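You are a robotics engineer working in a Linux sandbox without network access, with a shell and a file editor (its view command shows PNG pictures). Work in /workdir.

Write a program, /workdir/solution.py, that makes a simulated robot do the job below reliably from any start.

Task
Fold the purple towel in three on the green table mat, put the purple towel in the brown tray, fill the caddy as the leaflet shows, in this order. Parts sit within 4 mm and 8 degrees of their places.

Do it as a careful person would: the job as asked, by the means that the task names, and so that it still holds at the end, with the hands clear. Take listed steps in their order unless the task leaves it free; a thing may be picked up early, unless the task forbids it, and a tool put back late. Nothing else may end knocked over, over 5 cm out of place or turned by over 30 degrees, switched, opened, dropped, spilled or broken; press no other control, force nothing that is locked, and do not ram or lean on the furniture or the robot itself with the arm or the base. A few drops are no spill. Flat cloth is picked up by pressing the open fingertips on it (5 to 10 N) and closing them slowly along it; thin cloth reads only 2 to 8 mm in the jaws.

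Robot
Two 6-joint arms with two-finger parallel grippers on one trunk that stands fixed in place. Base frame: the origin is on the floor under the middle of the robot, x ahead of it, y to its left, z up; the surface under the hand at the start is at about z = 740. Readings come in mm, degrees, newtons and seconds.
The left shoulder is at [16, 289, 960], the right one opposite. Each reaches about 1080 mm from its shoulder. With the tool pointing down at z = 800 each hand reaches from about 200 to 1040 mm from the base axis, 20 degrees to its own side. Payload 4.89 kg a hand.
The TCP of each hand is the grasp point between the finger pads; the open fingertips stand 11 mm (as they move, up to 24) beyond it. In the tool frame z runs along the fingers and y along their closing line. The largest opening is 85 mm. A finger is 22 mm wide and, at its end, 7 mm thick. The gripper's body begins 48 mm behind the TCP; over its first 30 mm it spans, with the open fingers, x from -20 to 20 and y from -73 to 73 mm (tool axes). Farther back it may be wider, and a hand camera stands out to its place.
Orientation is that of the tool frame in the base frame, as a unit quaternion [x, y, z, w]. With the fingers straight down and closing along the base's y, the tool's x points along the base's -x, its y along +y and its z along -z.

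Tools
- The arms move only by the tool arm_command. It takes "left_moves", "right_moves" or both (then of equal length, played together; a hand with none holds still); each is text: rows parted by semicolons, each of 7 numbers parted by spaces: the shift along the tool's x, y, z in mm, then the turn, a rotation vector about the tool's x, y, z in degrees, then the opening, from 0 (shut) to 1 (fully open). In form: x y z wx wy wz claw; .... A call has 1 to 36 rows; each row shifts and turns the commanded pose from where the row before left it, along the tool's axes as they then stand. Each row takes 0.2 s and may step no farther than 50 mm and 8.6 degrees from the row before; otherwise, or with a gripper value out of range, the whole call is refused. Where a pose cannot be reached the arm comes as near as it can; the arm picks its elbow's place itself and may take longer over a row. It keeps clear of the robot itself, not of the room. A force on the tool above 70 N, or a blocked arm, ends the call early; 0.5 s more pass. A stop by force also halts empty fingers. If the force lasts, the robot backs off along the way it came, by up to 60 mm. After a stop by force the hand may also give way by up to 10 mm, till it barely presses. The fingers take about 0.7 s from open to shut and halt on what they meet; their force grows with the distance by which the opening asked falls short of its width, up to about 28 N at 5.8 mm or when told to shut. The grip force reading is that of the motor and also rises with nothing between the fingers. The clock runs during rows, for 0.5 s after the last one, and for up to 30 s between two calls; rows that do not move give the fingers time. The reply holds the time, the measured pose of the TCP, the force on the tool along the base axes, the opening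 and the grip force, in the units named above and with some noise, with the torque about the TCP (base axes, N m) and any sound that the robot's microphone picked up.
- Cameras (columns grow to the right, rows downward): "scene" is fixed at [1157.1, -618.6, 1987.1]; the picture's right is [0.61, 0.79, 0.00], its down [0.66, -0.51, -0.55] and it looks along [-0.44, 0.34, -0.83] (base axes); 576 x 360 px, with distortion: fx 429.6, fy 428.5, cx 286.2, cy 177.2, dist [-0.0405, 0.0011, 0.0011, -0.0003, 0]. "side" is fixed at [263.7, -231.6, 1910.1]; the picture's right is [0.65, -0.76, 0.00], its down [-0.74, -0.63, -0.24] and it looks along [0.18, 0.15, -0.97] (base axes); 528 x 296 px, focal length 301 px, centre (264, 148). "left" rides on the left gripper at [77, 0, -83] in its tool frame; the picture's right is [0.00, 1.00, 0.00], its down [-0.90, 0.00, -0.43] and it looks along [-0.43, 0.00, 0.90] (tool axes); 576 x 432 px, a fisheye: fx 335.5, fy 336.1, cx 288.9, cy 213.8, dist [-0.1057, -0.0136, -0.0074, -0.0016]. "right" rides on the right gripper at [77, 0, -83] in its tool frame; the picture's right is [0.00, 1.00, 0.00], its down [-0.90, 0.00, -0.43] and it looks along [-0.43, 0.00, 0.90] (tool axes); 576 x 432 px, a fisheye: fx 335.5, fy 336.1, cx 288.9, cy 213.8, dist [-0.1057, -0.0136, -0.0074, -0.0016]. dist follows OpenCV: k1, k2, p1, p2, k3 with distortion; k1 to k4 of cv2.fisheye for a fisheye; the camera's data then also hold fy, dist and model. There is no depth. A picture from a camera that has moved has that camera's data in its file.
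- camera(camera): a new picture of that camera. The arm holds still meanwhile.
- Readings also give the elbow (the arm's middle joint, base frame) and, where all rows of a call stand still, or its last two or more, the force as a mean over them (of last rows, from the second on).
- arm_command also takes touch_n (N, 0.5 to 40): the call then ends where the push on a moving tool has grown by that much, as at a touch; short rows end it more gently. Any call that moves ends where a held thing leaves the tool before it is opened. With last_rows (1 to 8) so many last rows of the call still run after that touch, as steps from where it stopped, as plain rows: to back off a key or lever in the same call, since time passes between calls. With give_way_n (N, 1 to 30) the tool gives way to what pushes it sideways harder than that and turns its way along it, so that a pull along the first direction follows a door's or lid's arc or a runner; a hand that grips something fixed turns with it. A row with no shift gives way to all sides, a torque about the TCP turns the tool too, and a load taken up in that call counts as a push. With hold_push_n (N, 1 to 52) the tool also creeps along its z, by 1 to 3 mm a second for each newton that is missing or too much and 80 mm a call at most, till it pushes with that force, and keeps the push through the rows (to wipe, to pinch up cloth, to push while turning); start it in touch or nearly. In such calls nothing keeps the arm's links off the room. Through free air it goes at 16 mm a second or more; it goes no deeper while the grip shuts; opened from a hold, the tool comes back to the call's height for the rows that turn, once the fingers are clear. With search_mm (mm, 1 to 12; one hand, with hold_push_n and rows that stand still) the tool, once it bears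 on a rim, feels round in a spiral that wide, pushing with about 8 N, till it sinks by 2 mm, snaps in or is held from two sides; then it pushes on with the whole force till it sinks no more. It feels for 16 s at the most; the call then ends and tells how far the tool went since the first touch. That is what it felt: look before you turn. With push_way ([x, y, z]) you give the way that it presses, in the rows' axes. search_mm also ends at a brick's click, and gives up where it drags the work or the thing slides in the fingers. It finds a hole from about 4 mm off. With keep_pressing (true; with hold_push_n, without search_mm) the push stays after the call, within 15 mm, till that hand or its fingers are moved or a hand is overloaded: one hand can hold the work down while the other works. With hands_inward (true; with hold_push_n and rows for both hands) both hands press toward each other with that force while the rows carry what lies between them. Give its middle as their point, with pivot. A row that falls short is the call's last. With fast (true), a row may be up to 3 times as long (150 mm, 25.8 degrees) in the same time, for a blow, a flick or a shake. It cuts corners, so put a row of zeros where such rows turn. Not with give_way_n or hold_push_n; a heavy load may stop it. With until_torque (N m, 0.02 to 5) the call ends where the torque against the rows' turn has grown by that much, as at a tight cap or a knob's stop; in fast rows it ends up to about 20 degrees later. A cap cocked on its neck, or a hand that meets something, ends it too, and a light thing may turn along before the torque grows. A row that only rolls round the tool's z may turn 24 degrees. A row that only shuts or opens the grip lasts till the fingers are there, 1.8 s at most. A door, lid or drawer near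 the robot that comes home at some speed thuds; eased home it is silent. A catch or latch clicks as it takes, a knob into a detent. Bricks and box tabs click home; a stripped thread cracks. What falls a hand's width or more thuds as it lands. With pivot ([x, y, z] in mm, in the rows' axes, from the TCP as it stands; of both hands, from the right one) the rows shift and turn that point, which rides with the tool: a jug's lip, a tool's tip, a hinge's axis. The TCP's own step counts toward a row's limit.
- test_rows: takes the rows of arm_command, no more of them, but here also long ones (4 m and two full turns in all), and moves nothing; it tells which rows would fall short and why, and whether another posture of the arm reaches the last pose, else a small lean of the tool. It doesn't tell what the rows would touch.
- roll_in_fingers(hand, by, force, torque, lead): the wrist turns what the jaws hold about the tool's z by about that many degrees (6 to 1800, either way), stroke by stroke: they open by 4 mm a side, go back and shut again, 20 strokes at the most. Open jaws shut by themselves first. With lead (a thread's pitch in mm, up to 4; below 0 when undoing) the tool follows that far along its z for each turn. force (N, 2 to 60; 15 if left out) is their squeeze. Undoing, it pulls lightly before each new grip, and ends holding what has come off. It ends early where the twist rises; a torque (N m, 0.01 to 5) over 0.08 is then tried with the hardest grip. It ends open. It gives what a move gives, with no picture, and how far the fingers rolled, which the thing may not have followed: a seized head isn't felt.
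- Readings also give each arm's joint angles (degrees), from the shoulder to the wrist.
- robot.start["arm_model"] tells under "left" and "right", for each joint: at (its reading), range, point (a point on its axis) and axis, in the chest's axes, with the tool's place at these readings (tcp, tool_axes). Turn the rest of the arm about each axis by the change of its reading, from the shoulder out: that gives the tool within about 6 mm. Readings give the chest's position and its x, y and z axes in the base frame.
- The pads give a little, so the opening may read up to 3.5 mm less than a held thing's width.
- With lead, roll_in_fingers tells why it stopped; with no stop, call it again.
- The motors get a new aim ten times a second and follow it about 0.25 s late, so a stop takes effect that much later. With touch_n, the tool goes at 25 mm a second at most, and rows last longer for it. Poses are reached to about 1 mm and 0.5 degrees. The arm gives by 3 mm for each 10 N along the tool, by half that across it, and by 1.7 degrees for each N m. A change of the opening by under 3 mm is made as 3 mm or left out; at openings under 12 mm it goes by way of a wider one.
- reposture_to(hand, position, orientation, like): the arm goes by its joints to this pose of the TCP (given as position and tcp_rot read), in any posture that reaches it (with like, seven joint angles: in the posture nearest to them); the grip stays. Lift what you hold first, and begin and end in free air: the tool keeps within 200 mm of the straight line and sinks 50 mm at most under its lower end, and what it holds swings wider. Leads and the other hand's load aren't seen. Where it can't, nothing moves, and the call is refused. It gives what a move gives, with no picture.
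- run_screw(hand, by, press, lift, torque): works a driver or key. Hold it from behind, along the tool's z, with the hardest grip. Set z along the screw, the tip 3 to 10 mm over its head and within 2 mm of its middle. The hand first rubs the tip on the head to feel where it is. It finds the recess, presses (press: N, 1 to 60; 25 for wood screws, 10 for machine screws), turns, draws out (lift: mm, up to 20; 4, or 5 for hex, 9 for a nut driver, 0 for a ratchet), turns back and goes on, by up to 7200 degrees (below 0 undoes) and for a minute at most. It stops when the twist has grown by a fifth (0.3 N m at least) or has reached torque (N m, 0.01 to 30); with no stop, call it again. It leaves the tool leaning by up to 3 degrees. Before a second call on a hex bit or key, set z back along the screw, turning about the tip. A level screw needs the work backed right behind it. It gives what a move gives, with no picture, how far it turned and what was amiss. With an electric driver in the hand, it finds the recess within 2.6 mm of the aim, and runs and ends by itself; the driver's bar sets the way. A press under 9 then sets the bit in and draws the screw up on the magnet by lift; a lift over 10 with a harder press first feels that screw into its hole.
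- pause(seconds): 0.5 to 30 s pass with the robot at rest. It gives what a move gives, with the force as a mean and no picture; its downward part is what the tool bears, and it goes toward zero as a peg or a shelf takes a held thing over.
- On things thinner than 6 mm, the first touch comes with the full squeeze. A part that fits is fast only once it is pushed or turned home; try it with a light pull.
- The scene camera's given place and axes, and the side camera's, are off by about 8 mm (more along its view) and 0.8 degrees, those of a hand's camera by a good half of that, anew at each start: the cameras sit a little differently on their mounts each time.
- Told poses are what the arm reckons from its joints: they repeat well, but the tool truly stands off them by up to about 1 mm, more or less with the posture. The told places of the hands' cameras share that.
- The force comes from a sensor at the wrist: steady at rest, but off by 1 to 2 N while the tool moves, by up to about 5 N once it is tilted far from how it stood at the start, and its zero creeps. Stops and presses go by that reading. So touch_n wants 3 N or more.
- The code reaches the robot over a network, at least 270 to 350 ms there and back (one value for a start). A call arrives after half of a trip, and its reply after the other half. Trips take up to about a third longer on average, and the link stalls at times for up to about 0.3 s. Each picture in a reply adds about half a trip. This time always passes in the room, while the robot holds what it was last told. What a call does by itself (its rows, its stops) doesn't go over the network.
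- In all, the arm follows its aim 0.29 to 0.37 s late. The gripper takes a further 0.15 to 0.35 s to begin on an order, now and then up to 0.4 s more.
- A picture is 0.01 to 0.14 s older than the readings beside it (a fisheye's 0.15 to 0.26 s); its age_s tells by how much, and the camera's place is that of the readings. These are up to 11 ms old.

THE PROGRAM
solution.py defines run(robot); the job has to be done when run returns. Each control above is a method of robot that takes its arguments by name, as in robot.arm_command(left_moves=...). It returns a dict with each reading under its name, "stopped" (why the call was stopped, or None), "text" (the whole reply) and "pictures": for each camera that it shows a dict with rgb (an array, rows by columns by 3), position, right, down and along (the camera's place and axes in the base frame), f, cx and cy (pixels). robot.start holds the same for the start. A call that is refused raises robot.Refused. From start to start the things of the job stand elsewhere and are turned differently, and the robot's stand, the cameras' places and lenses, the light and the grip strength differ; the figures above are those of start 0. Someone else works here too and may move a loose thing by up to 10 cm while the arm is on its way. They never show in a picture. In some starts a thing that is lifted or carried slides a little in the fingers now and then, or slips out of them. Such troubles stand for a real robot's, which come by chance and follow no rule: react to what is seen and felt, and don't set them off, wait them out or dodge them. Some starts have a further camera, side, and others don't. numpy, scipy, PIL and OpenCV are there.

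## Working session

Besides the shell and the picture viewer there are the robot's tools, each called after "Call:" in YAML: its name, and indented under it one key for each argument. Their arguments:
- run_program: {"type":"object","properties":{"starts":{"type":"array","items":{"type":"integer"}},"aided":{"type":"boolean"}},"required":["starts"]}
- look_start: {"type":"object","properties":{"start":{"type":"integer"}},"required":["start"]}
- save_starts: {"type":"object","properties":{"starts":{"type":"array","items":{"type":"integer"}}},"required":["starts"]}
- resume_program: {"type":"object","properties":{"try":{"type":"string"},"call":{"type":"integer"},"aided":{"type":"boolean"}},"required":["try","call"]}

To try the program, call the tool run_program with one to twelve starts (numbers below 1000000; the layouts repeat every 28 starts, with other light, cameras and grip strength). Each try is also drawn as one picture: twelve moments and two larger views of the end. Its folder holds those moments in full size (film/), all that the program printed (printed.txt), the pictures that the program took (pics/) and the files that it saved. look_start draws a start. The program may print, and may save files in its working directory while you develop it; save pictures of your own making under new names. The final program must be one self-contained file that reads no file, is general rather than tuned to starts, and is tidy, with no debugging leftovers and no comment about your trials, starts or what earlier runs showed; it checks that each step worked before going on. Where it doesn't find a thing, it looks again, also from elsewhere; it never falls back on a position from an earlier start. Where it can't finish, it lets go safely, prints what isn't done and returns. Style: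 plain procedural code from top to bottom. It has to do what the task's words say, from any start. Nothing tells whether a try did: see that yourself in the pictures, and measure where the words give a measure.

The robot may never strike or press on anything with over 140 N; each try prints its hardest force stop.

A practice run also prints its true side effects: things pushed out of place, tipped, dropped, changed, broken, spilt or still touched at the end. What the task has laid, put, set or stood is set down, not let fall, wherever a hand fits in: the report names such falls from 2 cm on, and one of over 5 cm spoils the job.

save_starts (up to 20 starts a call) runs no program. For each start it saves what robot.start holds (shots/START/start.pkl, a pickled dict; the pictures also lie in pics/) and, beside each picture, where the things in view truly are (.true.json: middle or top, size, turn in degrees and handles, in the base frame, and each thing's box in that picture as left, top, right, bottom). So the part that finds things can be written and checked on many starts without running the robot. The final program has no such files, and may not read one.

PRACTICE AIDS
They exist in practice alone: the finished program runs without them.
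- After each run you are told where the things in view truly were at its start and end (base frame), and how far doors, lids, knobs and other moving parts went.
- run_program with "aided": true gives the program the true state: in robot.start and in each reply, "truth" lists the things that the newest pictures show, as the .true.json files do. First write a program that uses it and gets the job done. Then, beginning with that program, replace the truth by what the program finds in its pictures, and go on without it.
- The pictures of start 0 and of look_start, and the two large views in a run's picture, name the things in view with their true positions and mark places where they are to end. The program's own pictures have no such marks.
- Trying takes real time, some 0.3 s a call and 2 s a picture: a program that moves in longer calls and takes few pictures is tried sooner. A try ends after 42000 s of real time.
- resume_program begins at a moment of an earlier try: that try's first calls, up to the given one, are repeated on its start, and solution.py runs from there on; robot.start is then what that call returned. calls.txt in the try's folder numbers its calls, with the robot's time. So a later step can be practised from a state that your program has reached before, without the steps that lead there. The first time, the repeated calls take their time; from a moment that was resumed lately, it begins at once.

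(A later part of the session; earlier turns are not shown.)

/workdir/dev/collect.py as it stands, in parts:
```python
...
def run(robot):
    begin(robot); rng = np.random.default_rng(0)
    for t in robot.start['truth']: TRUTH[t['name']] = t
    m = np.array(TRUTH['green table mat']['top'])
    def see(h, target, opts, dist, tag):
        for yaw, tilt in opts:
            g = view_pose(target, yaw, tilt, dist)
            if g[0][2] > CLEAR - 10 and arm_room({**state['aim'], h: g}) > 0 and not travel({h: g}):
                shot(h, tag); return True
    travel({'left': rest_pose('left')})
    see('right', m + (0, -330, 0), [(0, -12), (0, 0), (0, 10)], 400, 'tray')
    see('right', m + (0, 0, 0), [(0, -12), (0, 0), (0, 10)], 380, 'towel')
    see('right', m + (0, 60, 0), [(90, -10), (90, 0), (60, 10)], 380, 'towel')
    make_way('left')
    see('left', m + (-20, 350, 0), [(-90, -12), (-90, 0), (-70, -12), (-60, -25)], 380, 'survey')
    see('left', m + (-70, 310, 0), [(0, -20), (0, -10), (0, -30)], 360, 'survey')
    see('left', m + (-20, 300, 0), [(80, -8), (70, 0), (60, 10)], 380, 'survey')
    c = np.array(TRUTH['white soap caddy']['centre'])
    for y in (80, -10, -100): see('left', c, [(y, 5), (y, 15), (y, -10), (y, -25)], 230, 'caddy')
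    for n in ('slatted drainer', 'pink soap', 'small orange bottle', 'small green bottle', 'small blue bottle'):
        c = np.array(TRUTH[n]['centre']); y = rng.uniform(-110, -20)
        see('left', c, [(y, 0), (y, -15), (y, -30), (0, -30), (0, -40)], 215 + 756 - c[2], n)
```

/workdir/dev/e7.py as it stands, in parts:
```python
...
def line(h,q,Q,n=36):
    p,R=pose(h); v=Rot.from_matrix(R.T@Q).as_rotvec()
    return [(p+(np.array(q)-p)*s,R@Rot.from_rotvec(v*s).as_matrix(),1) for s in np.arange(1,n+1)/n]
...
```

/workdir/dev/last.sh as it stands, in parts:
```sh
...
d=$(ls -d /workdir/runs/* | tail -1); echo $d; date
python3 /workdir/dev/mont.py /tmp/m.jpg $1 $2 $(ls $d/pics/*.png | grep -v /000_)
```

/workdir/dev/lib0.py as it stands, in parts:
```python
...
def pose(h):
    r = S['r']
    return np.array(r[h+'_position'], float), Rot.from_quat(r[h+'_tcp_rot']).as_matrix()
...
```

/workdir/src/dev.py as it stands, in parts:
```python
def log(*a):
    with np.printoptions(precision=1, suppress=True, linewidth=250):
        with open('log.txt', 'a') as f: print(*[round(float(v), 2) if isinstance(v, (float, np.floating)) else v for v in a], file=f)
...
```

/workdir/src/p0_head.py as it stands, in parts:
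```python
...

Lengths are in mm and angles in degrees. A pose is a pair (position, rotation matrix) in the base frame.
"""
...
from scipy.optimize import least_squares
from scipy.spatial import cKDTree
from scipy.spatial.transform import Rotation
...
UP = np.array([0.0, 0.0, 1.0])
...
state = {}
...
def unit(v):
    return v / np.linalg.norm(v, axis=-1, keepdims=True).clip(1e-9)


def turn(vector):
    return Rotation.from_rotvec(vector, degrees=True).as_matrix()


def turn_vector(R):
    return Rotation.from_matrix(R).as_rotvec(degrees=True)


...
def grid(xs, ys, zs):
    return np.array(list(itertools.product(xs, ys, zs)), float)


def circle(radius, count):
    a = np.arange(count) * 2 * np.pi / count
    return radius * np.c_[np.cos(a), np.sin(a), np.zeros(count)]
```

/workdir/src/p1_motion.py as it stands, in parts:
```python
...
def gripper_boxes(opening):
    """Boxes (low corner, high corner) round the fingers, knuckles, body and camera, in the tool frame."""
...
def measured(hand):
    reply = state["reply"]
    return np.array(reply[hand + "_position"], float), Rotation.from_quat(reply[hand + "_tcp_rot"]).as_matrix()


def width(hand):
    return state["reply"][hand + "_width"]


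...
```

View /tmp/m.jpg

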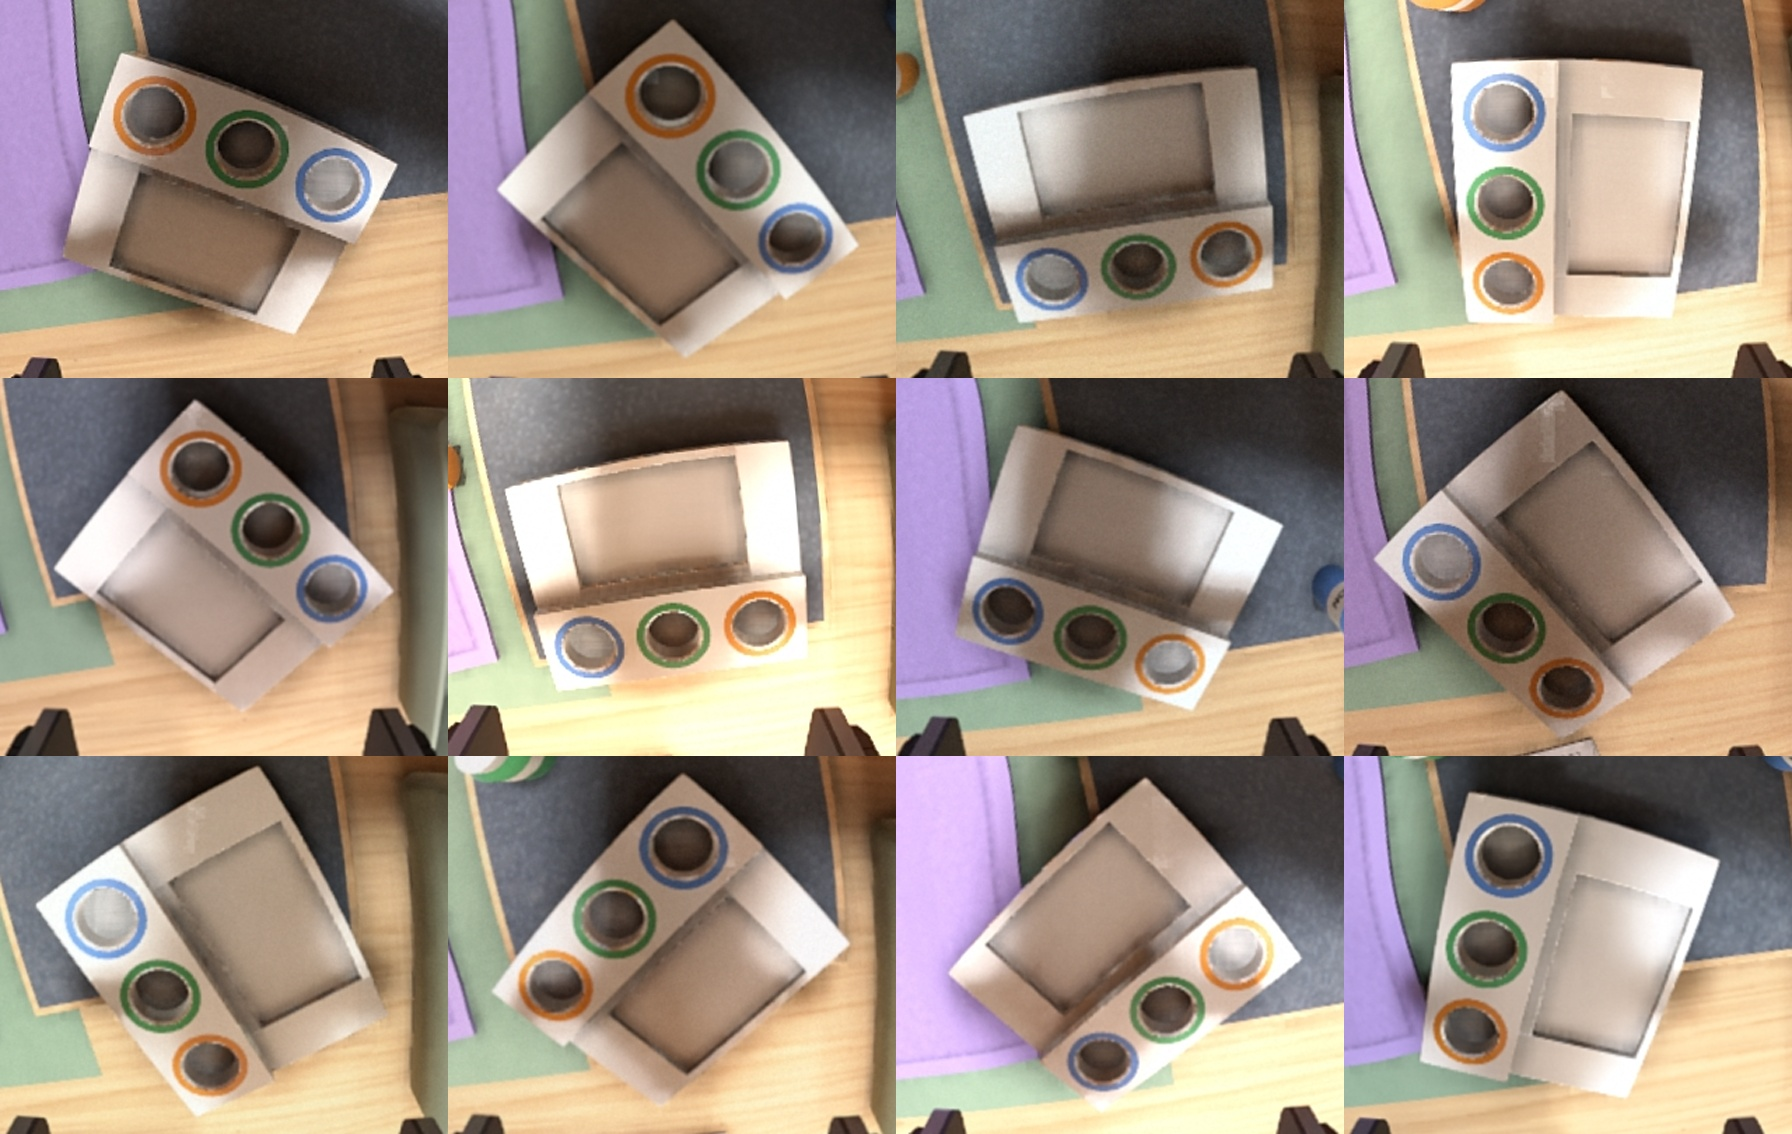

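```bash
cd /workdir && cat > src/p2_camera.py <<'E'
# ---------------------------------------------------------------- cameras

def camera_pose(view, mount=None):
    """The camera's told pose with the correction that was found for its mount."""
    mount = state["mount"].get(view["hand"], np.zeros(6)) if mount is None else mount
    axes = np.c_[view["right"], view["down"], view["along"]]
    return view["position"] + axes @ mount[:3], axes @ turn(mount[3:])


def project(view, points, mount=None):
    position, axes = camera_pose(view, mount)
    x, y, z = np.moveaxis((points - position) @ axes, -1, 0)
    aside, k = np.hypot(x, y).clip(1e-9), view.get("dist", np.zeros(5))
    if view.get("model") == "fisheye":
        a = np.arctan2(aside, z)
        size = a * np.polyval([*k[3::-1], 1], a.clip(0, 1.2) ** 2)
    else:
        a = aside / z.clip(1e-3)
        size = a * np.polyval([k[4], k[1], k[0], 1], a.clip(0, 1.2) ** 2)
    focal = np.array([view["f"], view.get("fy", view["f"])])
    return np.stack([x, y], -1) * (size / aside)[..., None] * focal + (view["cx"], view["cy"])


def read(image, pixels):
    """The image's values between its pixels; not a number outside it."""
    flat = pixels.reshape(-1, 2).astype(np.float32).clip(-9, 9999)
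    padded = np.resize(flat, (-(-len(flat) // 500), 500, 2))
    values = cv2.remap(image, padded, None, cv2.INTER_LINEAR, borderValue=(np.nan,) * 4)
    return values.reshape(-1, *image.shape[2:])[:len(flat)].reshape(pixels.shape[:-1] + image.shape[2:])


def sample(view, layer, points):
    return read(view[layer], project(view, points))


def silhouette(view, points):
    mask = np.zeros(view["rgb"].shape[:2], np.uint8)
    pixels = project(view, points).clip(-2000, 2000).round().astype(np.int32)
    return cv2.fillConvexPoly(mask, cv2.convexHull(pixels), 1) > 0
E
cat > dev/vl.py <<'E'
import pickle,glob,cv2,numpy as np,os,sys,warnings
G={}
def load_src(*names):
    for n in names: exec(compile(open('/workdir/src/'+n+'.py').read(),n,'exec'),G)
    G['log']=lambda *a: (print(*[np.round(v,2) if isinstance(v,(float,np.floating,np.ndarray)) else v for v in a]) if G.get('VERBOSE') else None)
    G['state'].update(mount={'left':np.zeros(6),'right':np.zeros(6)},things={})
    return G
def raw(f):
    d=pickle.load(open(f,'rb')); p=dict(d['pic']); p['rgb']=cv2.imdecode(p.pop('png'),1)[...,::-1].copy(); d['pic']=p
    return d
def runs(pat='01[89]_*'): return sorted(glob.glob('/workdir/runs/'+pat),key=lambda r:int(r.split('start')[1])%28)
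NAMES=dict(caddy='white soap caddy',drainer='slatted drainer',soap='pink soap',orange='small orange bottle',green='small green bottle',blue='small blue bottle',board='caddy board',tray='brown tray',box='green linen box')
np.set_printoptions(precision=1,suppress=True,linewidth=220)
def tile(ims,cols,out='/tmp/m.jpg'):
    h=max(i.shape[0] for i in ims);w=max(i.shape[1] for i in ims)
    M=np.zeros((-(-len(ims)//cols)*h,cols*w,3),np.uint8)
    for k,i in enumerate(ims): M[k//cols*h:k//cols*h+i.shape[0],k%cols*w:k%cols*w+i.shape[1]]=np.nan_to_num(i if i.ndim==3 else i[...,None]).clip(0,255)
    cv2.imwrite(out,M[...,::-1],[1,92])
E
cat > /tmp/c.py <<'E'
import sys; sys.path.insert(0,'/workdir/dev')
from vl import *
globals().update(load_src('p0_head','p1_motion','p2_camera'))
S={}
rng=np.random.default_rng(0)
for r in runs():
    for f in sorted(glob.glob(r+'/v*.pkl')):
        d=raw(f); v=dict(d['pic'],hand=d['cam']); v['rgb']=cv2.GaussianBlur(v['rgb'].astype(np.float32),(0,0),0.8); v['rgb'][262:]=np.nan; v['rgb'][:,:40]=np.nan; v['rgb'][:,-40:]=np.nan
        T=d['truth']; m=np.array(T['green table mat']['top']); P={}
        P['towel']=m+rng.uniform(-1,1,(30,3))*(120,130,0)+(0,-30,4)
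        P['mat']=m+np.c_[rng.choice([-172,172],20),rng.uniform(-180,140,20),np.zeros(20)]
        P['table']=m+np.c_[rng.choice([-210],20),rng.uniform(-180,140,20),np.zeros(20)]
        for k,n in NAMES.items():
            if n not in T: continue
            c=np.array(T[n]['centre']); R=turn(UP*T[n]['yaw'])
            if k=='tray': P[k]=c+(rng.uniform(-1,1,(30,3))*(90,160,0)-(0,0,9))@R.T
            if k=='soap' and c[2]>752: P[k]=c+(rng.uniform(-1,1,(15,3))*(15,8,0)+(0,0,9))@R.T
            if k=='drainer': P[k]=c+(rng.uniform(-1,1,(15,3))*(30,15,0)+(0,0,8))@R.T
            if k=='caddy': P[k]=c+(rng.uniform(-1,1,(15,3))*(55,20,0)+(0,-25,0))@R.T
            if k=='board': P[k]=c+(rng.uniform(-1,1,(5,3))*(50,50,0)+(0,0,4))@R.T
            if k=='box': P[k]=c+(rng.uniform(-1,1,(8,3))*(40,60,0)+(0,0,35))@R.T
            if k in('orange','green','blue') and T[n]['tilt']<10:
                w=v['position']-c
                if np.hypot(*w[:2])>0.5*w[2] and np.linalg.norm(w)<400: P[k]=c+unit(w*(1,1,0))*13+np.array([[0,0,-28],[0,0,13]])
        for k,p in P.items():
            s=sample(v,'rgb',p); S.setdefault(k,[]).append(s[np.isfinite(s[:,0])])
img=np.full((900,1500,3),255,np.uint8)
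C=dict(towel=(150,60,200),mat=(120,170,120),table=(220,190,100),tray=(90,30,20),soap=(255,100,170),drainer=(130,110,0),caddy=(170,170,170),board=(20,20,60),box=(0,200,200),orange=(255,110,0),green=(0,160,0),blue=(0,0,255))
xy=lambda u,v:(int(650+u*550),int(380-v*350))
for a in np.arange(-1.4,1.6,0.2):
    cv2.line(img,xy(a,-2),xy(a,2),(225,225,225)); cv2.line(img,xy(-2,a),xy(2,a),(225,225,225)); cv2.putText(img,'%.1f'%a,(xy(a,0)[0],890),0,0.4,0); cv2.putText(img,'%.1f'%a,(2,xy(0,a)[1]),0,0.4,0)
for k in C:
    s=np.vstack(S[k])+8; u=np.log(s[:,0]/s[:,1]); w=np.log(s[:,2]/s[:,1])
    print(k,len(s),np.percentile(u,[2,10,50,90,98]).round(2).tolist(),np.percentile(w,[2,10,50,90,98]).round(2).tolist(),np.percentile(s.max(1)-8,[2,50,98]))
    for a,b in zip(u[:3000],w): cv2.circle(img,xy(a,b),2 if k in('orange','green','blue') else 1,C[k],-1)
cv2.imwrite('/tmp/m.png',img[...,::-1])
E
python3 /tmp/c.py
```

```text
towel 1484 [0.14, 0.16, 0.2, 0.3, 0.36] [0.19, 0.24, 0.28, 0.33, 0.35] [ 79.2 198.6 254.4]
mat 796 [-0.14, -0.13, -0.09, -0.03, -0.0] [-0.26, -0.22, -0.17, -0.12, -0.11] [ 71.5 172.  229.9]
table 1003 [0.02, 0.1, 0.19, 0.26, 0.29] [-0.35, -0.33, -0.28, -0.23, -0.19] [185.  233.4 254.9]
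tray 617 [0.28, 0.35, 0.49, 0.61, 0.68] [-0.45, -0.34, -0.19, -0.11, -0.07] [ 54.3 109.5 153.9]
soap 1456 [0.0, 0.05, 0.24, 0.52, 0.57] [-0.14, -0.06, 0.02, 0.06, 0.08] [132.  241.8 254.9]
drainer 1265 [0.05, 0.15, 0.3, 0.44, 0.52] [-0.56, -0.48, -0.35, -0.23, -0.14] [ 12.2 135.8 254.2]
caddy 1467 [-0.03, -0.0, 0.03, 0.2, 0.28] [-0.25, -0.18, -0.03, 0.0, 0.01] [102.7 231.6 255. ]
board 608 [-0.07, -0.04, 0.02, 0.15, 0.38] [-0.26, -0.09, 0.02, 0.09, 0.11] [ 36.7  95.  253.6]
box 119 [-0.08, -0.07, -0.04, -0.0, 0.01] [-0.21, -0.19, -0.14, -0.1, -0.09] [ 93.8 163.5 218.3]
orange 81 [-0.04, 0.12, 0.46, 0.58, 0.64] [-1.06, -0.94, -0.49, 0.08, 0.25] [ 37.4 144.6 232.7]
green 80 [-0.61, -0.55, -0.3, 0.06, 0.15] [-0.51, -0.48, -0.29, 0.06, 0.2] [ 44.8  96.2 204.3]
blue 70 [-0.33, -0.29, -0.16, 0.13, 0.25] [-0.22, -0.11, 0.27, 0.32, 0.39] [ 36.2 102.2 196.2]
```

View /tmp/m.png

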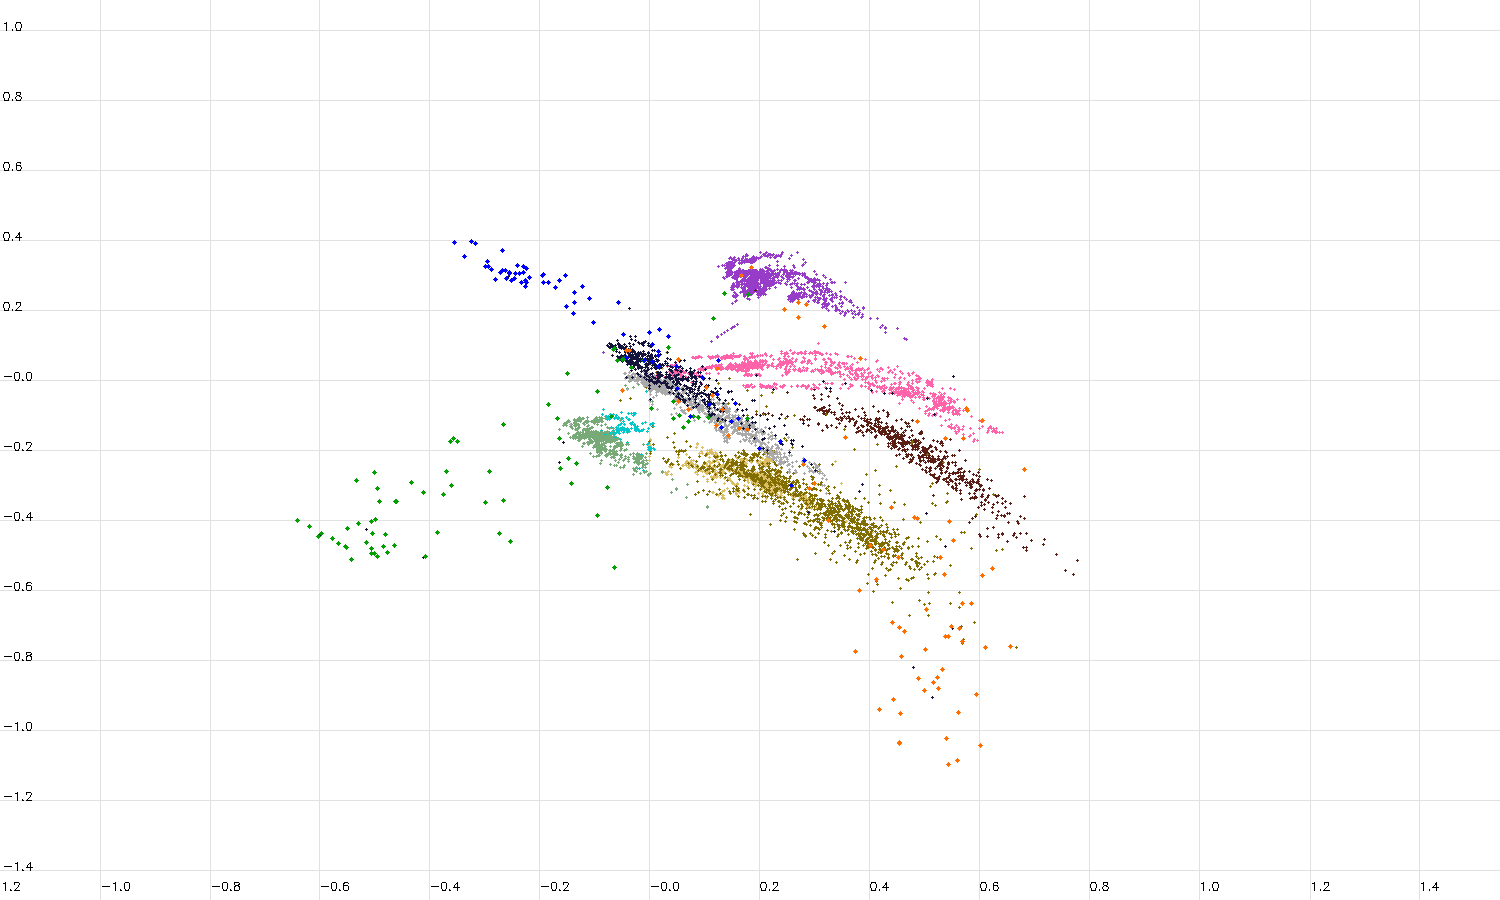

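```bash
cd /workdir && cat >> src/p2_camera.py <<'E'


def ramp(values, none, full):
    return ((values - none) / (full - none)).clip(0, 1)


def colour_layers(rgb):
    """How well each pixel fits each colour. Light and shade change red - blue, but hardly red + blue."""
    logs = np.log(cv2.GaussianBlur(rgb, (0, 0), 0.7) + 8)
    red, blue, level = logs[..., 0] - logs[..., 1], logs[..., 2] - logs[..., 1], logs.max(2)
    magenta, lit = red + blue, ramp(level, 3.3, 3.8)
    neutral = ramp(abs(magenta - 0.02), 0.13, 0.07) * ramp(blue, -0.34, -0.22) * ramp(blue, 0.22, 0.14)
    return {"purple": ramp(magenta, 0.15, 0.3) * ramp(blue, 0.06, 0.14) * ramp(red, -0.02, 0.06) * lit,
            "pink": ramp(magenta, 0.1, 0.22) * ramp(blue, 0.14, 0.08) * ramp(red - blue, 0.04, 0.12)
            * ramp(blue + 0.35 * red, -0.01, 0.05) * ramp(level, 4.1, 4.5),
            "brown": ramp(magenta, 0.08, 0.18) * ramp(blue, 0.06, 0.0),
            "blue": ramp(blue - red, 0.15, 0.4) * ramp(red, 0.0, -0.1) * ramp(magenta, -0.3, -0.15) * lit,
            "green": ramp(magenta, -0.3, -0.6) * ramp(red, -0.05, -0.18) * lit,
            "orange": ramp(blue + 0.6 * red, -0.22, -0.42) * ramp(red, 0.08, 0.2) * lit,
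            "wood": ramp(blue, -0.12, -0.2) * ramp(blue + 0.6 * red, -0.42, -0.3) * ramp(red, 0, 0.06)
            * ramp(magenta, 0.14, 0.06) * lit,
            "mat": ramp(magenta, -0.1, -0.18) * ramp(magenta, -0.55, -0.4) * ramp(red, 0.06, 0.0),
            "white": neutral * ramp(level, 4.4, 4.9),
            "grey": neutral * ramp(level, 5.4, 5.1),
            "level": level}


def make_view(picture, hand=None):
    """A picture with its colour layers, blanked where the lens or the gripper hides the scene."""
    view = dict(picture, hand=hand, rgb=picture["rgb"].astype(np.float32))
    rows, columns = np.indices(view["rgb"].shape[:2])
    hidden = np.zeros(rows.shape, bool)
    if hand:
        p, R = measured(hand)
        for box in gripper_boxes(width(hand))[:7]:
            hidden |= silhouette(view, p + grid(*(box + [[-5], [5]]).T) @ R.T)
        hidden |= np.hypot(columns - view["cx"], rows - view["cy"]) > 0.88 * view["f"]
    view.update(colour_layers(view["rgb"]))
    for layer in ("rgb", *colour_layers(view["rgb"][:1])):
        view[layer][hidden] = np.nan
    return view
E
cat >> dev/vl.py <<'E'
def getview(f):
    d=raw(f); h=d['cam']; p,R=d['tool']
    G['state']['reply']={h+'_position':p,h+'_tcp_rot':G['Rotation'].from_matrix(R).as_quat(),h+'_width':d['opening']}
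    v=G['make_view'](d['pic'],h); v['tag']=d['tag']; v['truth']=d['truth']; v['raw']=d['pic']['rgb']; v['tool']=(p,R); v['saved_mount']=d['mount']
    return v
def views(r,tags=None):
    return [getview(f) for f in sorted(glob.glob(r+'/v*.pkl')) if tags is None or pickle.load(open(f,'rb'))['tag'] in tags]
PAL=dict(purple=(150,60,200),pink=(255,120,170),brown=(70,25,10),blue=(0,60,255),green=(0,220,0),orange=(255,120,0),wood=(130,120,50),mat=(50,100,60),white=(150,150,150),grey=(60,60,80))
def classimg(v): return sum(v[k][...,None]*np.array(c) for k,c in PAL.items())
E
cat > /tmp/c.py <<'E'
import sys; sys.path.insert(0,'/workdir/dev')
from vl import *
globals().update(load_src('p0_head','p1_motion','p2_camera'))
ims=[]
for r,k in zip(runs()[0:12:2],[0,1,2,0,1,2]):
    v=views(r,['survey'])[k]
    ims+=[v['raw'],classimg(v)]
tile([cv2.resize(i,None,fx=.8,fy=.8) for i in ims],4)
E
python3 /tmp/c.py
```

```text
(no output)
```

View /tmp/m.jpg

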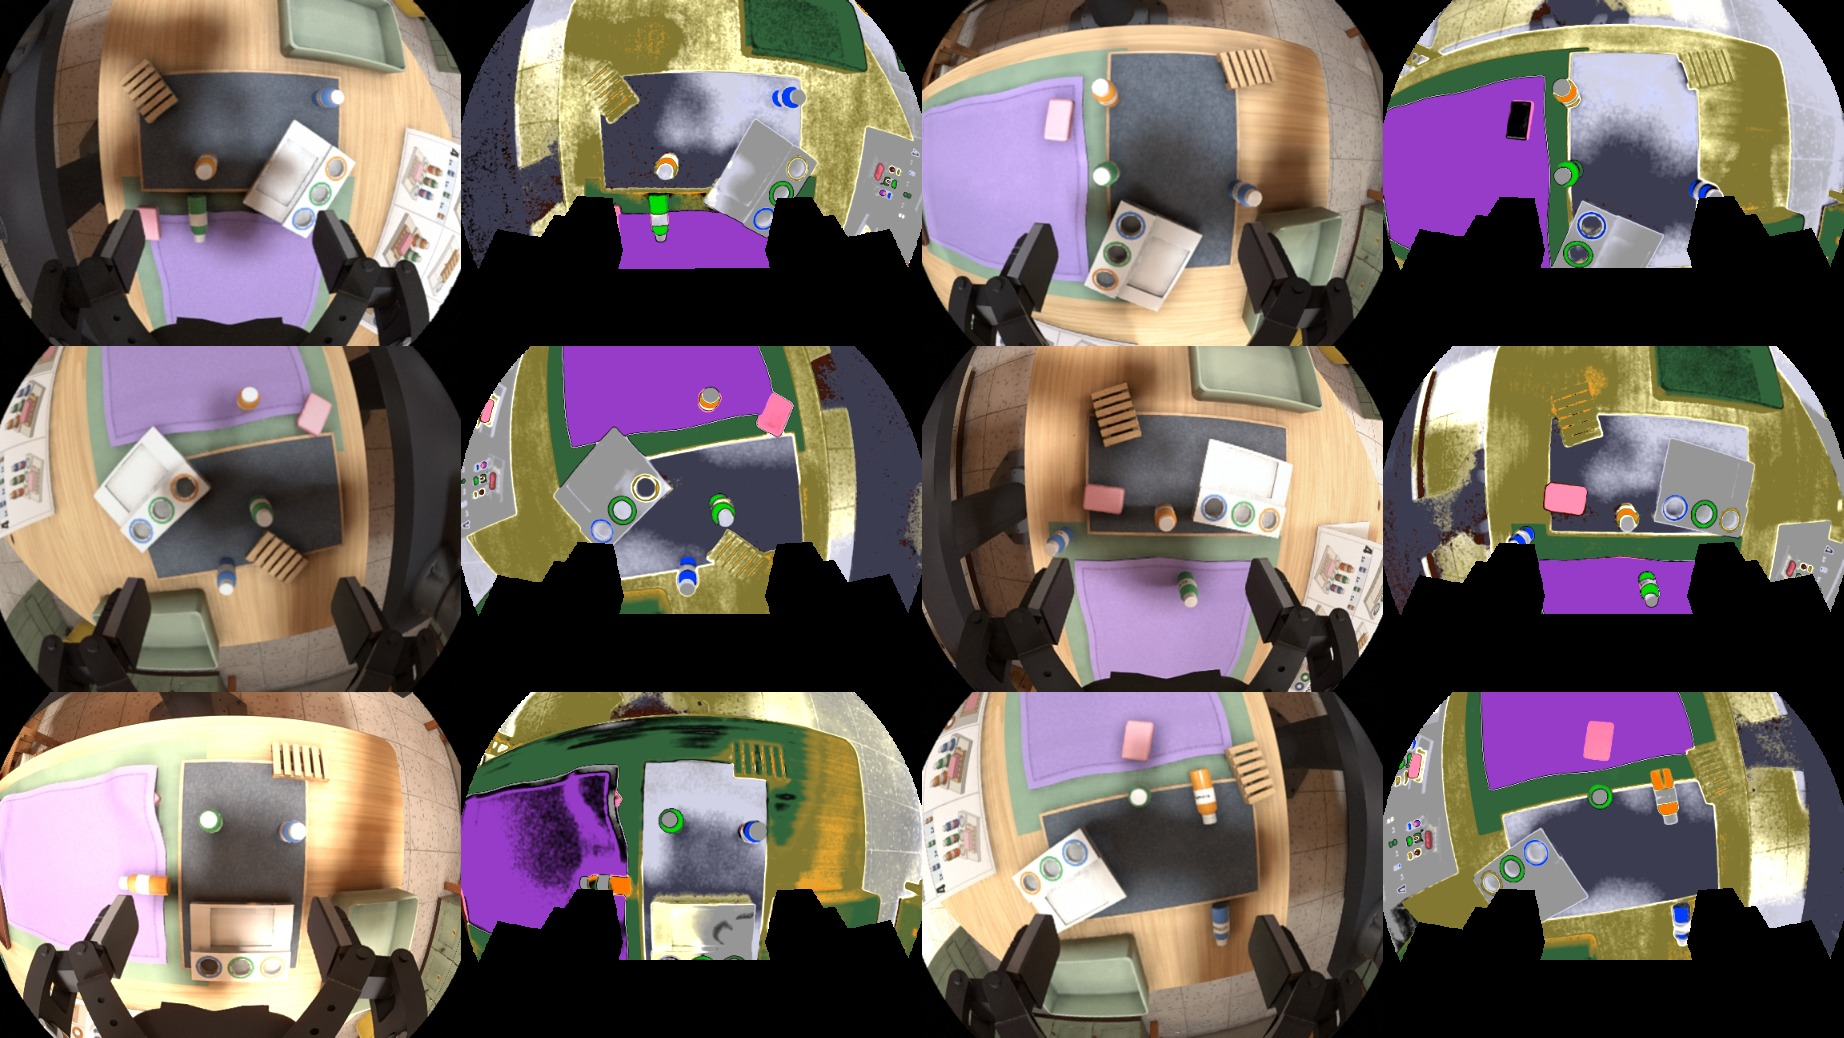

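```bash
cd /workdir && python3 - <<'E'
s=open('src/p2_camera.py').read()
s=s.replace('''ramp(magenta, 0.15, 0.3) * ramp(blue, 0.06, 0.14) * ramp(red, -0.02, 0.06) * lit''','''ramp(magenta, 0.13, 0.23) * ramp(blue, 0.06, 0.11) * ramp(red, -0.02, 0.06) * lit''')
s=s.replace('''ramp(magenta, 0.1, 0.22) * ramp(blue, 0.14, 0.08) * ramp(red - blue, 0.04, 0.12)''','''ramp(magenta, 0.08, 0.18) * ramp(blue, 0.12, 0.08) * ramp(red - blue, 0.0, 0.06)''')
s=s.replace('''"level": level}''','''"level": level, "bluish": blue - red, "greenish": -magenta, "yellowish": -blue}''')
open('src/p2_camera.py','w').write(s)
s=open('src/p0_head.py').read()
s=s.replace("from scipy.spatial import cKDTree","from scipy.spatial import ConvexHull, cKDTree")
s=s.replace('''def circle(radius, count):
    a = np.arange(count) * 2 * np.pi / count
    return radius * np.c_[np.cos(a), np.sin(a), np.zeros(count)]
''','''def circle(radius, z=0.0, count=36):
    a = np.arange(count) * 2 * np.pi / count
    return np.c_[radius * np.cos(a), radius * np.sin(a), np.full(count, z)]


def placed(pose, points):
    return pose[0] + points @ pose[1].T


def compose(outer, inner):
    return placed(outer, inner[0]), outer[1] @ inner[1]


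def inverse(pose):
    return -pose[0] @ pose[1], pose[1].T
''')
open('src/p0_head.py','w').write(s)
E
cat > src/p3_fit.py <<'E'
# ---------------------------------------------------------------- fitting a thing's outlines to pictures

def outline(view, pose, corners, solid):
    """Visible points along the outline of a convex piece, and the outward directions in the picture."""
    pixels = project(view, placed(pose, corners))
    hull = cv2.convexHull(pixels.astype(np.float32), returnPoints=False)[:, 0]
    loop = np.r_[hull, hull[0]]
    run = np.r_[0, np.cumsum(np.linalg.norm(np.diff(corners[loop], axis=0), axis=1))]
    steps = np.arange(1.2, run[-1] - 1, 2.5) + np.array([[0], [-1], [1]])
    points, behind, ahead = np.stack([np.interp(steps, run, axis) for axis in corners[loop].T], -1)
    along = unit(project(view, placed(pose, ahead)) - project(view, placed(pose, behind)))
    nearer = points + 3 * unit(placed(inverse(pose), camera_pose(view)[0]) - points)
    visible = (nearer @ solid[:, :3].T + solid[:, 3]).max(1) > -0.45
    return points[visible], (along[:, ::-1] * (1, -1))[visible]


def find_edges(view, pose, model, reach):
    """For each outline point, the fitting edge in the picture within reach (mm), and how clear it is."""
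    found = []
    span = reach * view["f"] / np.linalg.norm(pose[0] - view["position"])
    offsets = np.arange(-int(2 * span) - 8, int(2 * span) + 9) / 2
    for corners, layer, contrast in model["pieces"]:
        points, outward = outline(view, pose, corners, model["solid"])
        pixels = project(view, placed(pose, points))
        lines = pixels[:, None] + offsets[:, None] * outward[:, None]
        rgb, cue = read(view["rgb"], lines), read(view[layer], lines)
        slope = np.linalg.norm(rgb[:, 7:-3] - rgb[:, 3:-7], axis=-1)
        sharp = slope / (rgb[:, 10:] + rgb[:, :-10] + 40).mean(-1)
        fits = ramp((cue[:, :-10] - cue[:, 10:]) / contrast, 0, 1) if contrast else 0.7
        before, here, after = slope[:, :-2], slope[:, 1:-1], slope[:, 2:]
        clarity = np.nan_to_num((fits * sharp / (sharp + 0.06))[:, 1:-1]) * (here >= before) * (here > after)
        best = np.arange(len(points)), (clarity * np.exp(-0.5 * (offsets[6:-6] / (span + 1)) ** 2)).argmax(1)
        shift = offsets[6:-6] + np.nan_to_num(0.25 * (after - before) / (2 * here - before - after).clip(1e-3))
        found.append(np.c_[points, pixels + shift[best][:, None] * outward, outward, clarity[best],
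                           np.isfinite(here[:, here.shape[1] // 2])])
    return np.vstack(found)


def fit(views, model, pose, freedom, reaches=(7, 4, 2, 1.2), calibrate=None):
    """Refine a pose till the model's outlines lie on the pictures' edges.

    freedom is a 6 x n matrix of the shifts and turns to be expected. With calibrate, that hand's camera
    mount is corrected too. Returns the pose and the share of the visible outline that was found.
    """
    count = freedom.shape[1]
    loose = np.array([3, 3, 4, 0.5, 0.5, 0.5])
    values = np.r_[np.zeros(count), state["mount"][calibrate] / loose if calibrate else []]

    def posed(values):
        change = freedom @ values[:count]
        return pose[0] + change[:3], turn(change[3:]) @ pose[1]

    def misses(values):
        mount = values[count:] * loose if calibrate else None
        return np.concatenate([((project(view, placed(posed(values), e[:, :3]), mount) - e[:, 3:5]) * e[:, 5:7]).sum(1)
                               for view, e in zip(views, edges)])

    for reach in reaches:
        edges = [find_edges(view, posed(values), model, reach) for view in views]
        clarity, seen = np.vstack(edges)[:, 7:].T
        miss = misses(values)
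        slopes = np.array([misses(values + 0.01 * step) - miss for step in np.eye(len(values))]).T / 0.01
        change = np.zeros(len(values))
        for scale in np.geomspace(reach, 0.4 + 0.15 * reach, 8):
            weighted = slopes.T * clarity ** 2 / (1 + ((miss + slopes @ change) / scale) ** 2) ** 1.5
            change = -np.linalg.solve(weighted @ slopes + np.eye(len(values)), weighted @ miss + values)
        values = values + change
        if calibrate:
            state["mount"][calibrate] = values[count:] * loose
    return posed(values), ((abs(misses(values)) < 1.3) & (clarity > 0.25)).sum() / max(seen.sum(), 0.25 * len(seen))
E
cat > /tmp/c.py <<'E'
import sys,time; sys.path.insert(0,'/workdir/dev')
from vl import *
globals().update(load_src('p0_head','p1_motion','p2_camera','p3_fit'))
def cad(pitch,ro):
    return dict(pieces=[(circle(ro)+(k*pitch,0,0),l,0.12) for k,l in ((1,'bluish'),(0,'greenish'),(-1,'yellowish'))],solid=np.array([[0,0,1,0.]]))
FREE=np.diag([10,10,6,6,6,10.])
out={}
for r in runs():
    V=views(r,['caddy','survey']); t=V[0]['truth'][NAMES['caddy']]; R=turn(UP*t['yaw']); p0=np.array(t['centre'])+R@(0,34.5,11)
    state['mount']['left']=np.zeros(6); t0=time.time()
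    (p,R2),q=fit(V,cad(45,19),(p0,R),FREE,(8,6,4,2,1.2),'left')
    m=state['mount']['left'].copy()
    # each ring on its own
    C=[]
    for k in range(3):
        M=cad(45,19); c=M['pieces'][k][0].mean(0); M['pieces']=[(M['pieces'][k][0]-c,)+M['pieces'][k][1:]]
        C.append(fit(V,M,(placed((p,R2),c),R2),FREE[:,:3],(2,1.2))[0][0])
    rr=[]
    for v in V[3:]:
        e=find_edges(v,(p,R2),cad(45,19),1.5); rr.append(np.median(((e[:,3:5]-project(v,placed((p,R2),e[:,:3])))*e[:,5:7]).sum(1))*np.linalg.norm(p-v['position'])/v['f'])
    print(r[-8:],'%.2f'%q,(p-t['centre'])@R,turn_vector(R.T@R2),t['tilt'],'mount',m[:3],m[3:].round(2).tolist(),'pitch',np.linalg.norm(np.diff(C,axis=0),axis=1),'dr %.2f'%np.mean(rr))
    out[r]=(m,(p,R2))
pickle.dump(out,open('/tmp/cal.pkl','wb'))
E
python3 /tmp/c.py
```

```text
_start28 1.00 [ 0.5 34.  10.1] [-0.5  0.  -0.3] 0 mount [ 0.5  1.8 -4.8] [0.06, 0.77, -0.1] pitch [45.  45.1] dr -0.04
_start57 0.99 [-0.5 33.9 10.5] [-0.3  0.   0. ] 0 mount [ 0.8 -1.  -1.2] [-0.03, 0.03, 0.37] pitch [45. 45.] dr -0.04
_start86 0.99 [-0.8 34.1 12.3] [-0.1  0.   0.5] 0 mount [ 4.5 -1.7  6.3] [0.04, -0.05, 0.31] pitch [45.1 44.9] dr -0.05
start115 1.00 [ 0.6 34.2 10.6] [ 0.4 -0.1 -0.1] 0 mount [ 2.7 -2.3 -1.9] [0.11, 0.19, 0.28] pitch [44.9 45. ] dr -0.01
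start144 1.00 [ 0.3 33.4 12.3] [ 0.3  0.1 -0.4] 0 mount [-5.  -3.2  6.7] [0.43, 0.36, -0.41] pitch [45.1 45. ] dr -0.09
start173 0.99 [-0.3 33.4 12.2] [-0.7 -0.  -0.1] 0 mount [-2.1  0.4  0.1] [-0.18, -0.09, -0.58] pitch [45. 45.] dr -0.03
start202 1.00 [ 0.3 33.2  9.9] [-0.5 -0.1 -0.1] 0 mount [-2.3  1.8 -0.8] [0.16, -0.03, -0.26] pitch [45.1 45. ] dr -0.06
start231 0.99 [ 0.5 34.4  9.3] [ 0.1 -0.   0.4] 0 mount [ 1.7  2.  -9.9] [-0.5, 0.1, 0.19] pitch [45. 45.] dr -0.07
start260 0.99 [-0.3 34.1  9.5] [-0.8 -0.1  0. ] 0 mount [ 6.3  3.4 -3.1] [-0.47, -0.17, -0.06] pitch [45.  45.1] dr -0.01
start289 0.98 [-0.5 34.  13.5] [-0.1  0.1  0.3] 0 mount [ 3.8 -1.3  6.9] [-0.04, -0.05, 0.09] pitch [45. 45.] dr -0.03
start318 0.99 [-0.1 33.5 12.8] [-0.4 -0.  -0.3] 0 mount [ 0.5  0.7 11.1] [0.16, 0.13, -0.34] pitch [45. 45.] dr -0.05
start347 1.00 [-0.2 33.5 11.5] [ 0.2 -0.   0.2] 0 mount [ 3.2 -2.   3.7] [-0.19, -0.16, -0.27] pitch [45. 45.] dr -0.09
_start12 0.99 [ 0.5 34.7  5.4] [-8.4  0.2  0.1] 8 mount [2.4 0.1 5.8] [0.11, 0.02, 0.35] pitch [45.1 45.1] dr -0.03
_start27 0.99 [ 1.2 33.6 11.8] [-0.3 -0.1 -0.2] 0 mount [ 6.9  2.1 -3.9] [-0.34, 0.08, 0.08] pitch [45. 45.] dr 0.00
```

```bash
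cd /workdir && cat > /tmp/c.py <<'E'
import sys,time; sys.path.insert(0,'/workdir/dev')
from vl import *
globals().update(load_src('p0_head','p1_motion','p2_camera','p3_fit'))
cal=pickle.load(open('/tmp/cal.pkl','rb'))
a=np.arange(-75,75,.25); z=np.arange(26,-4,-.25)
A,Z=np.meshgrid(a,z)
acc=[0,0];top=[0,0]
for r in runs():
    state['mount']['left'],(p,R)=cal[r]
    pose=(p-R@(0,34,22),R)
    for v in views(r,['caddy','pink soap','small blue bottle','small orange bottle']):
        g=cv2.GaussianBlur(np.log(v['rgb'].mean(2)+20),(0,0),0.6); v['g']=np.minimum(np.hypot(*np.gradient(g)),0.15)
        for t in (-25,-10,10,25): acc[0]+=np.nan_to_num(sample(v,'g',placed(pose,np.stack([A*0+t,A,Z],-1))))
        for t in (-40,-30,-20,-10): acc[1]+=np.nan_to_num(sample(v,'g',placed(pose,np.stack([A,A*0+t,Z],-1))))
ims=[]
for m in acc:
    im=cv2.resize((m/m.max()*300).clip(0,255).astype(np.uint8),None,fx=3,fy=3); im=np.dstack([im]*3)
    for t in range(-70,71,10): cv2.line(im,(int((t+75)*12),0),(int((t+75)*12),10),(255,0,0)); cv2.putText(im,str(t),(int((t+75)*12)-8,22),0,.4,(255,0,0))
    for t in range(0,25,2): cv2.putText(im,'-'+str(t),(0,int((26-t)*12)+4),0,.4,(255,255,0))
    ims.append(im)
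    from scipy.ndimage import maximum_filter
    i,j=np.nonzero((m==maximum_filter(m,25))&(m>0.25*m.max())); print(sorted(zip(a[j].tolist(),z[i].tolist())))
tile(ims,1)
E
python3 /tmp/c.py
```

```text
[(-58.5, 4.25), (-58.25, 13.25), (-53.75, 21.5), (-53.0, 13.75), (3.25, -3.75), (3.5, 12.75), (5.75, 5.75), (9.0, 15.75), (10.0, 21.25), (16.25, 6.5), (18.25, 22.25), (19.75, -3.75), (25.25, 7.75), (25.25, 20.75), (27.0, 12.75), (29.0, 26.0), (35.5, -3.75), (38.0, 26.0), (38.5, 2.5), (42.25, 10.5), (42.75, 20.5), (43.5, -3.75), (50.0, 22.25), (57.75, -3.75), (58.25, 21.75), (59.0, 8.5), (70.0, 1.75)]
[(-70.0, 13.25), (-43.25, 13.25), (43.0, 13.25), (70.25, 13.0)]
```

View /tmp/m.jpg

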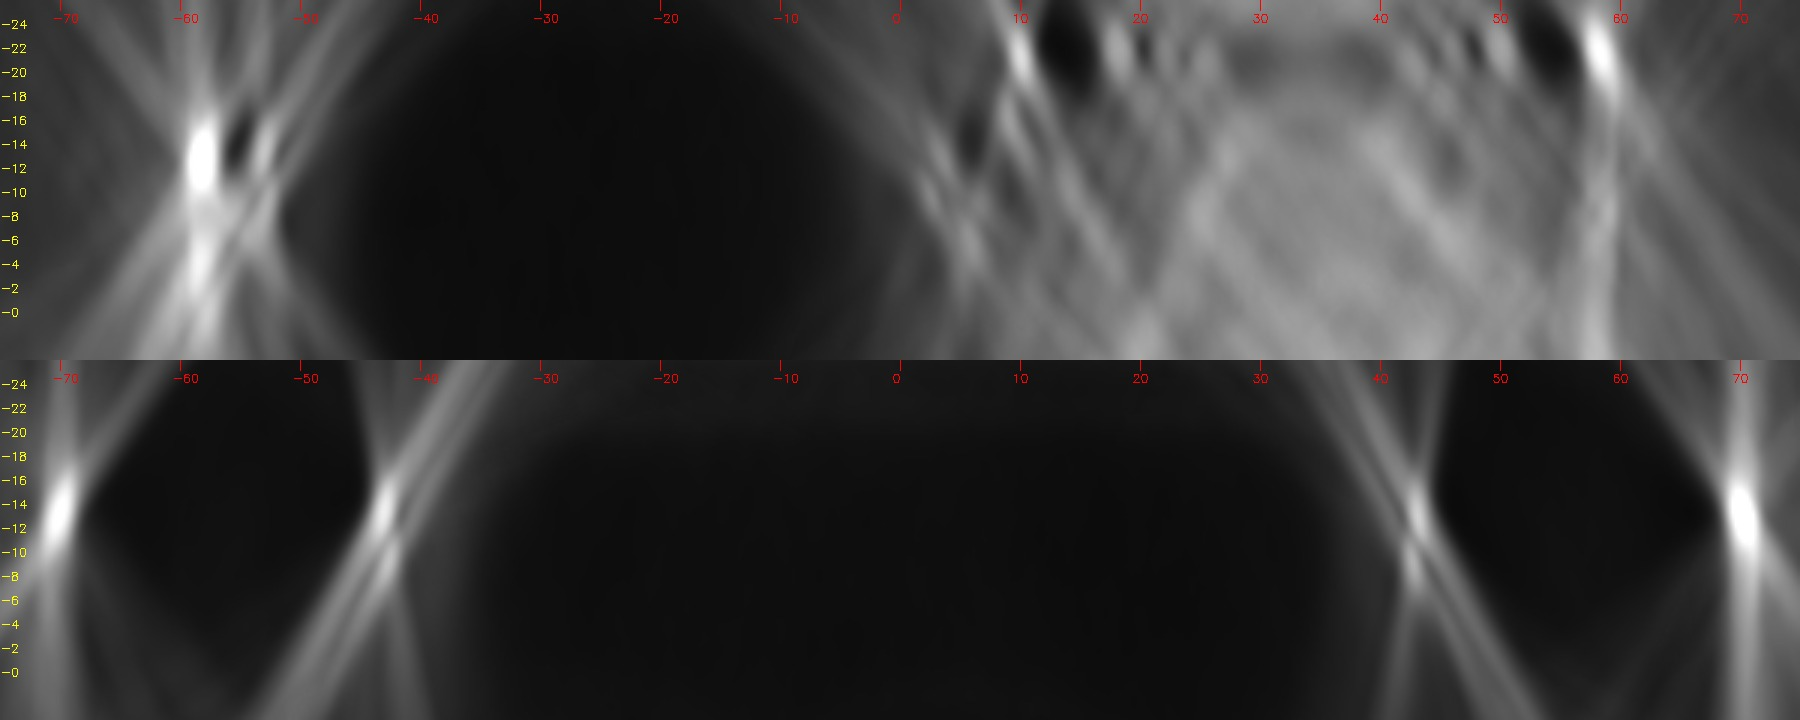

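```bash
cd /workdir && cat > /tmp/c.py <<'E'
import sys,time; sys.path.insert(0,'/workdir/dev')
from vl import *
globals().update(load_src('p0_head','p1_motion','p2_camera','p3_fit'))
cal=pickle.load(open('/tmp/cal.pkl','rb'))
ims=[]
R=runs()
for n,rs in (('drainer',range(0,12)),('soap',(0,2,4,9,12,13)),('green',(0,9,7)),('orange',(8,10)),('blue',(7,))):
  for i in rs:
    r=R[i]; state['mount']['left']=cal[r][0]
    v=views(r,[NAMES[n]])
    if not v: continue
    v=v[0]; c=project(v,np.array(v['truth'][NAMES[n]]['centre']))
    im=cv2.getRectSubPix(v['raw'],(170,170),tuple(map(float,c))); ims.append(cv2.resize(im,(300,300),interpolation=cv2.INTER_CUBIC))
tile(ims,6)
E
python3 /tmp/c.py
```

```text
(no output)
```

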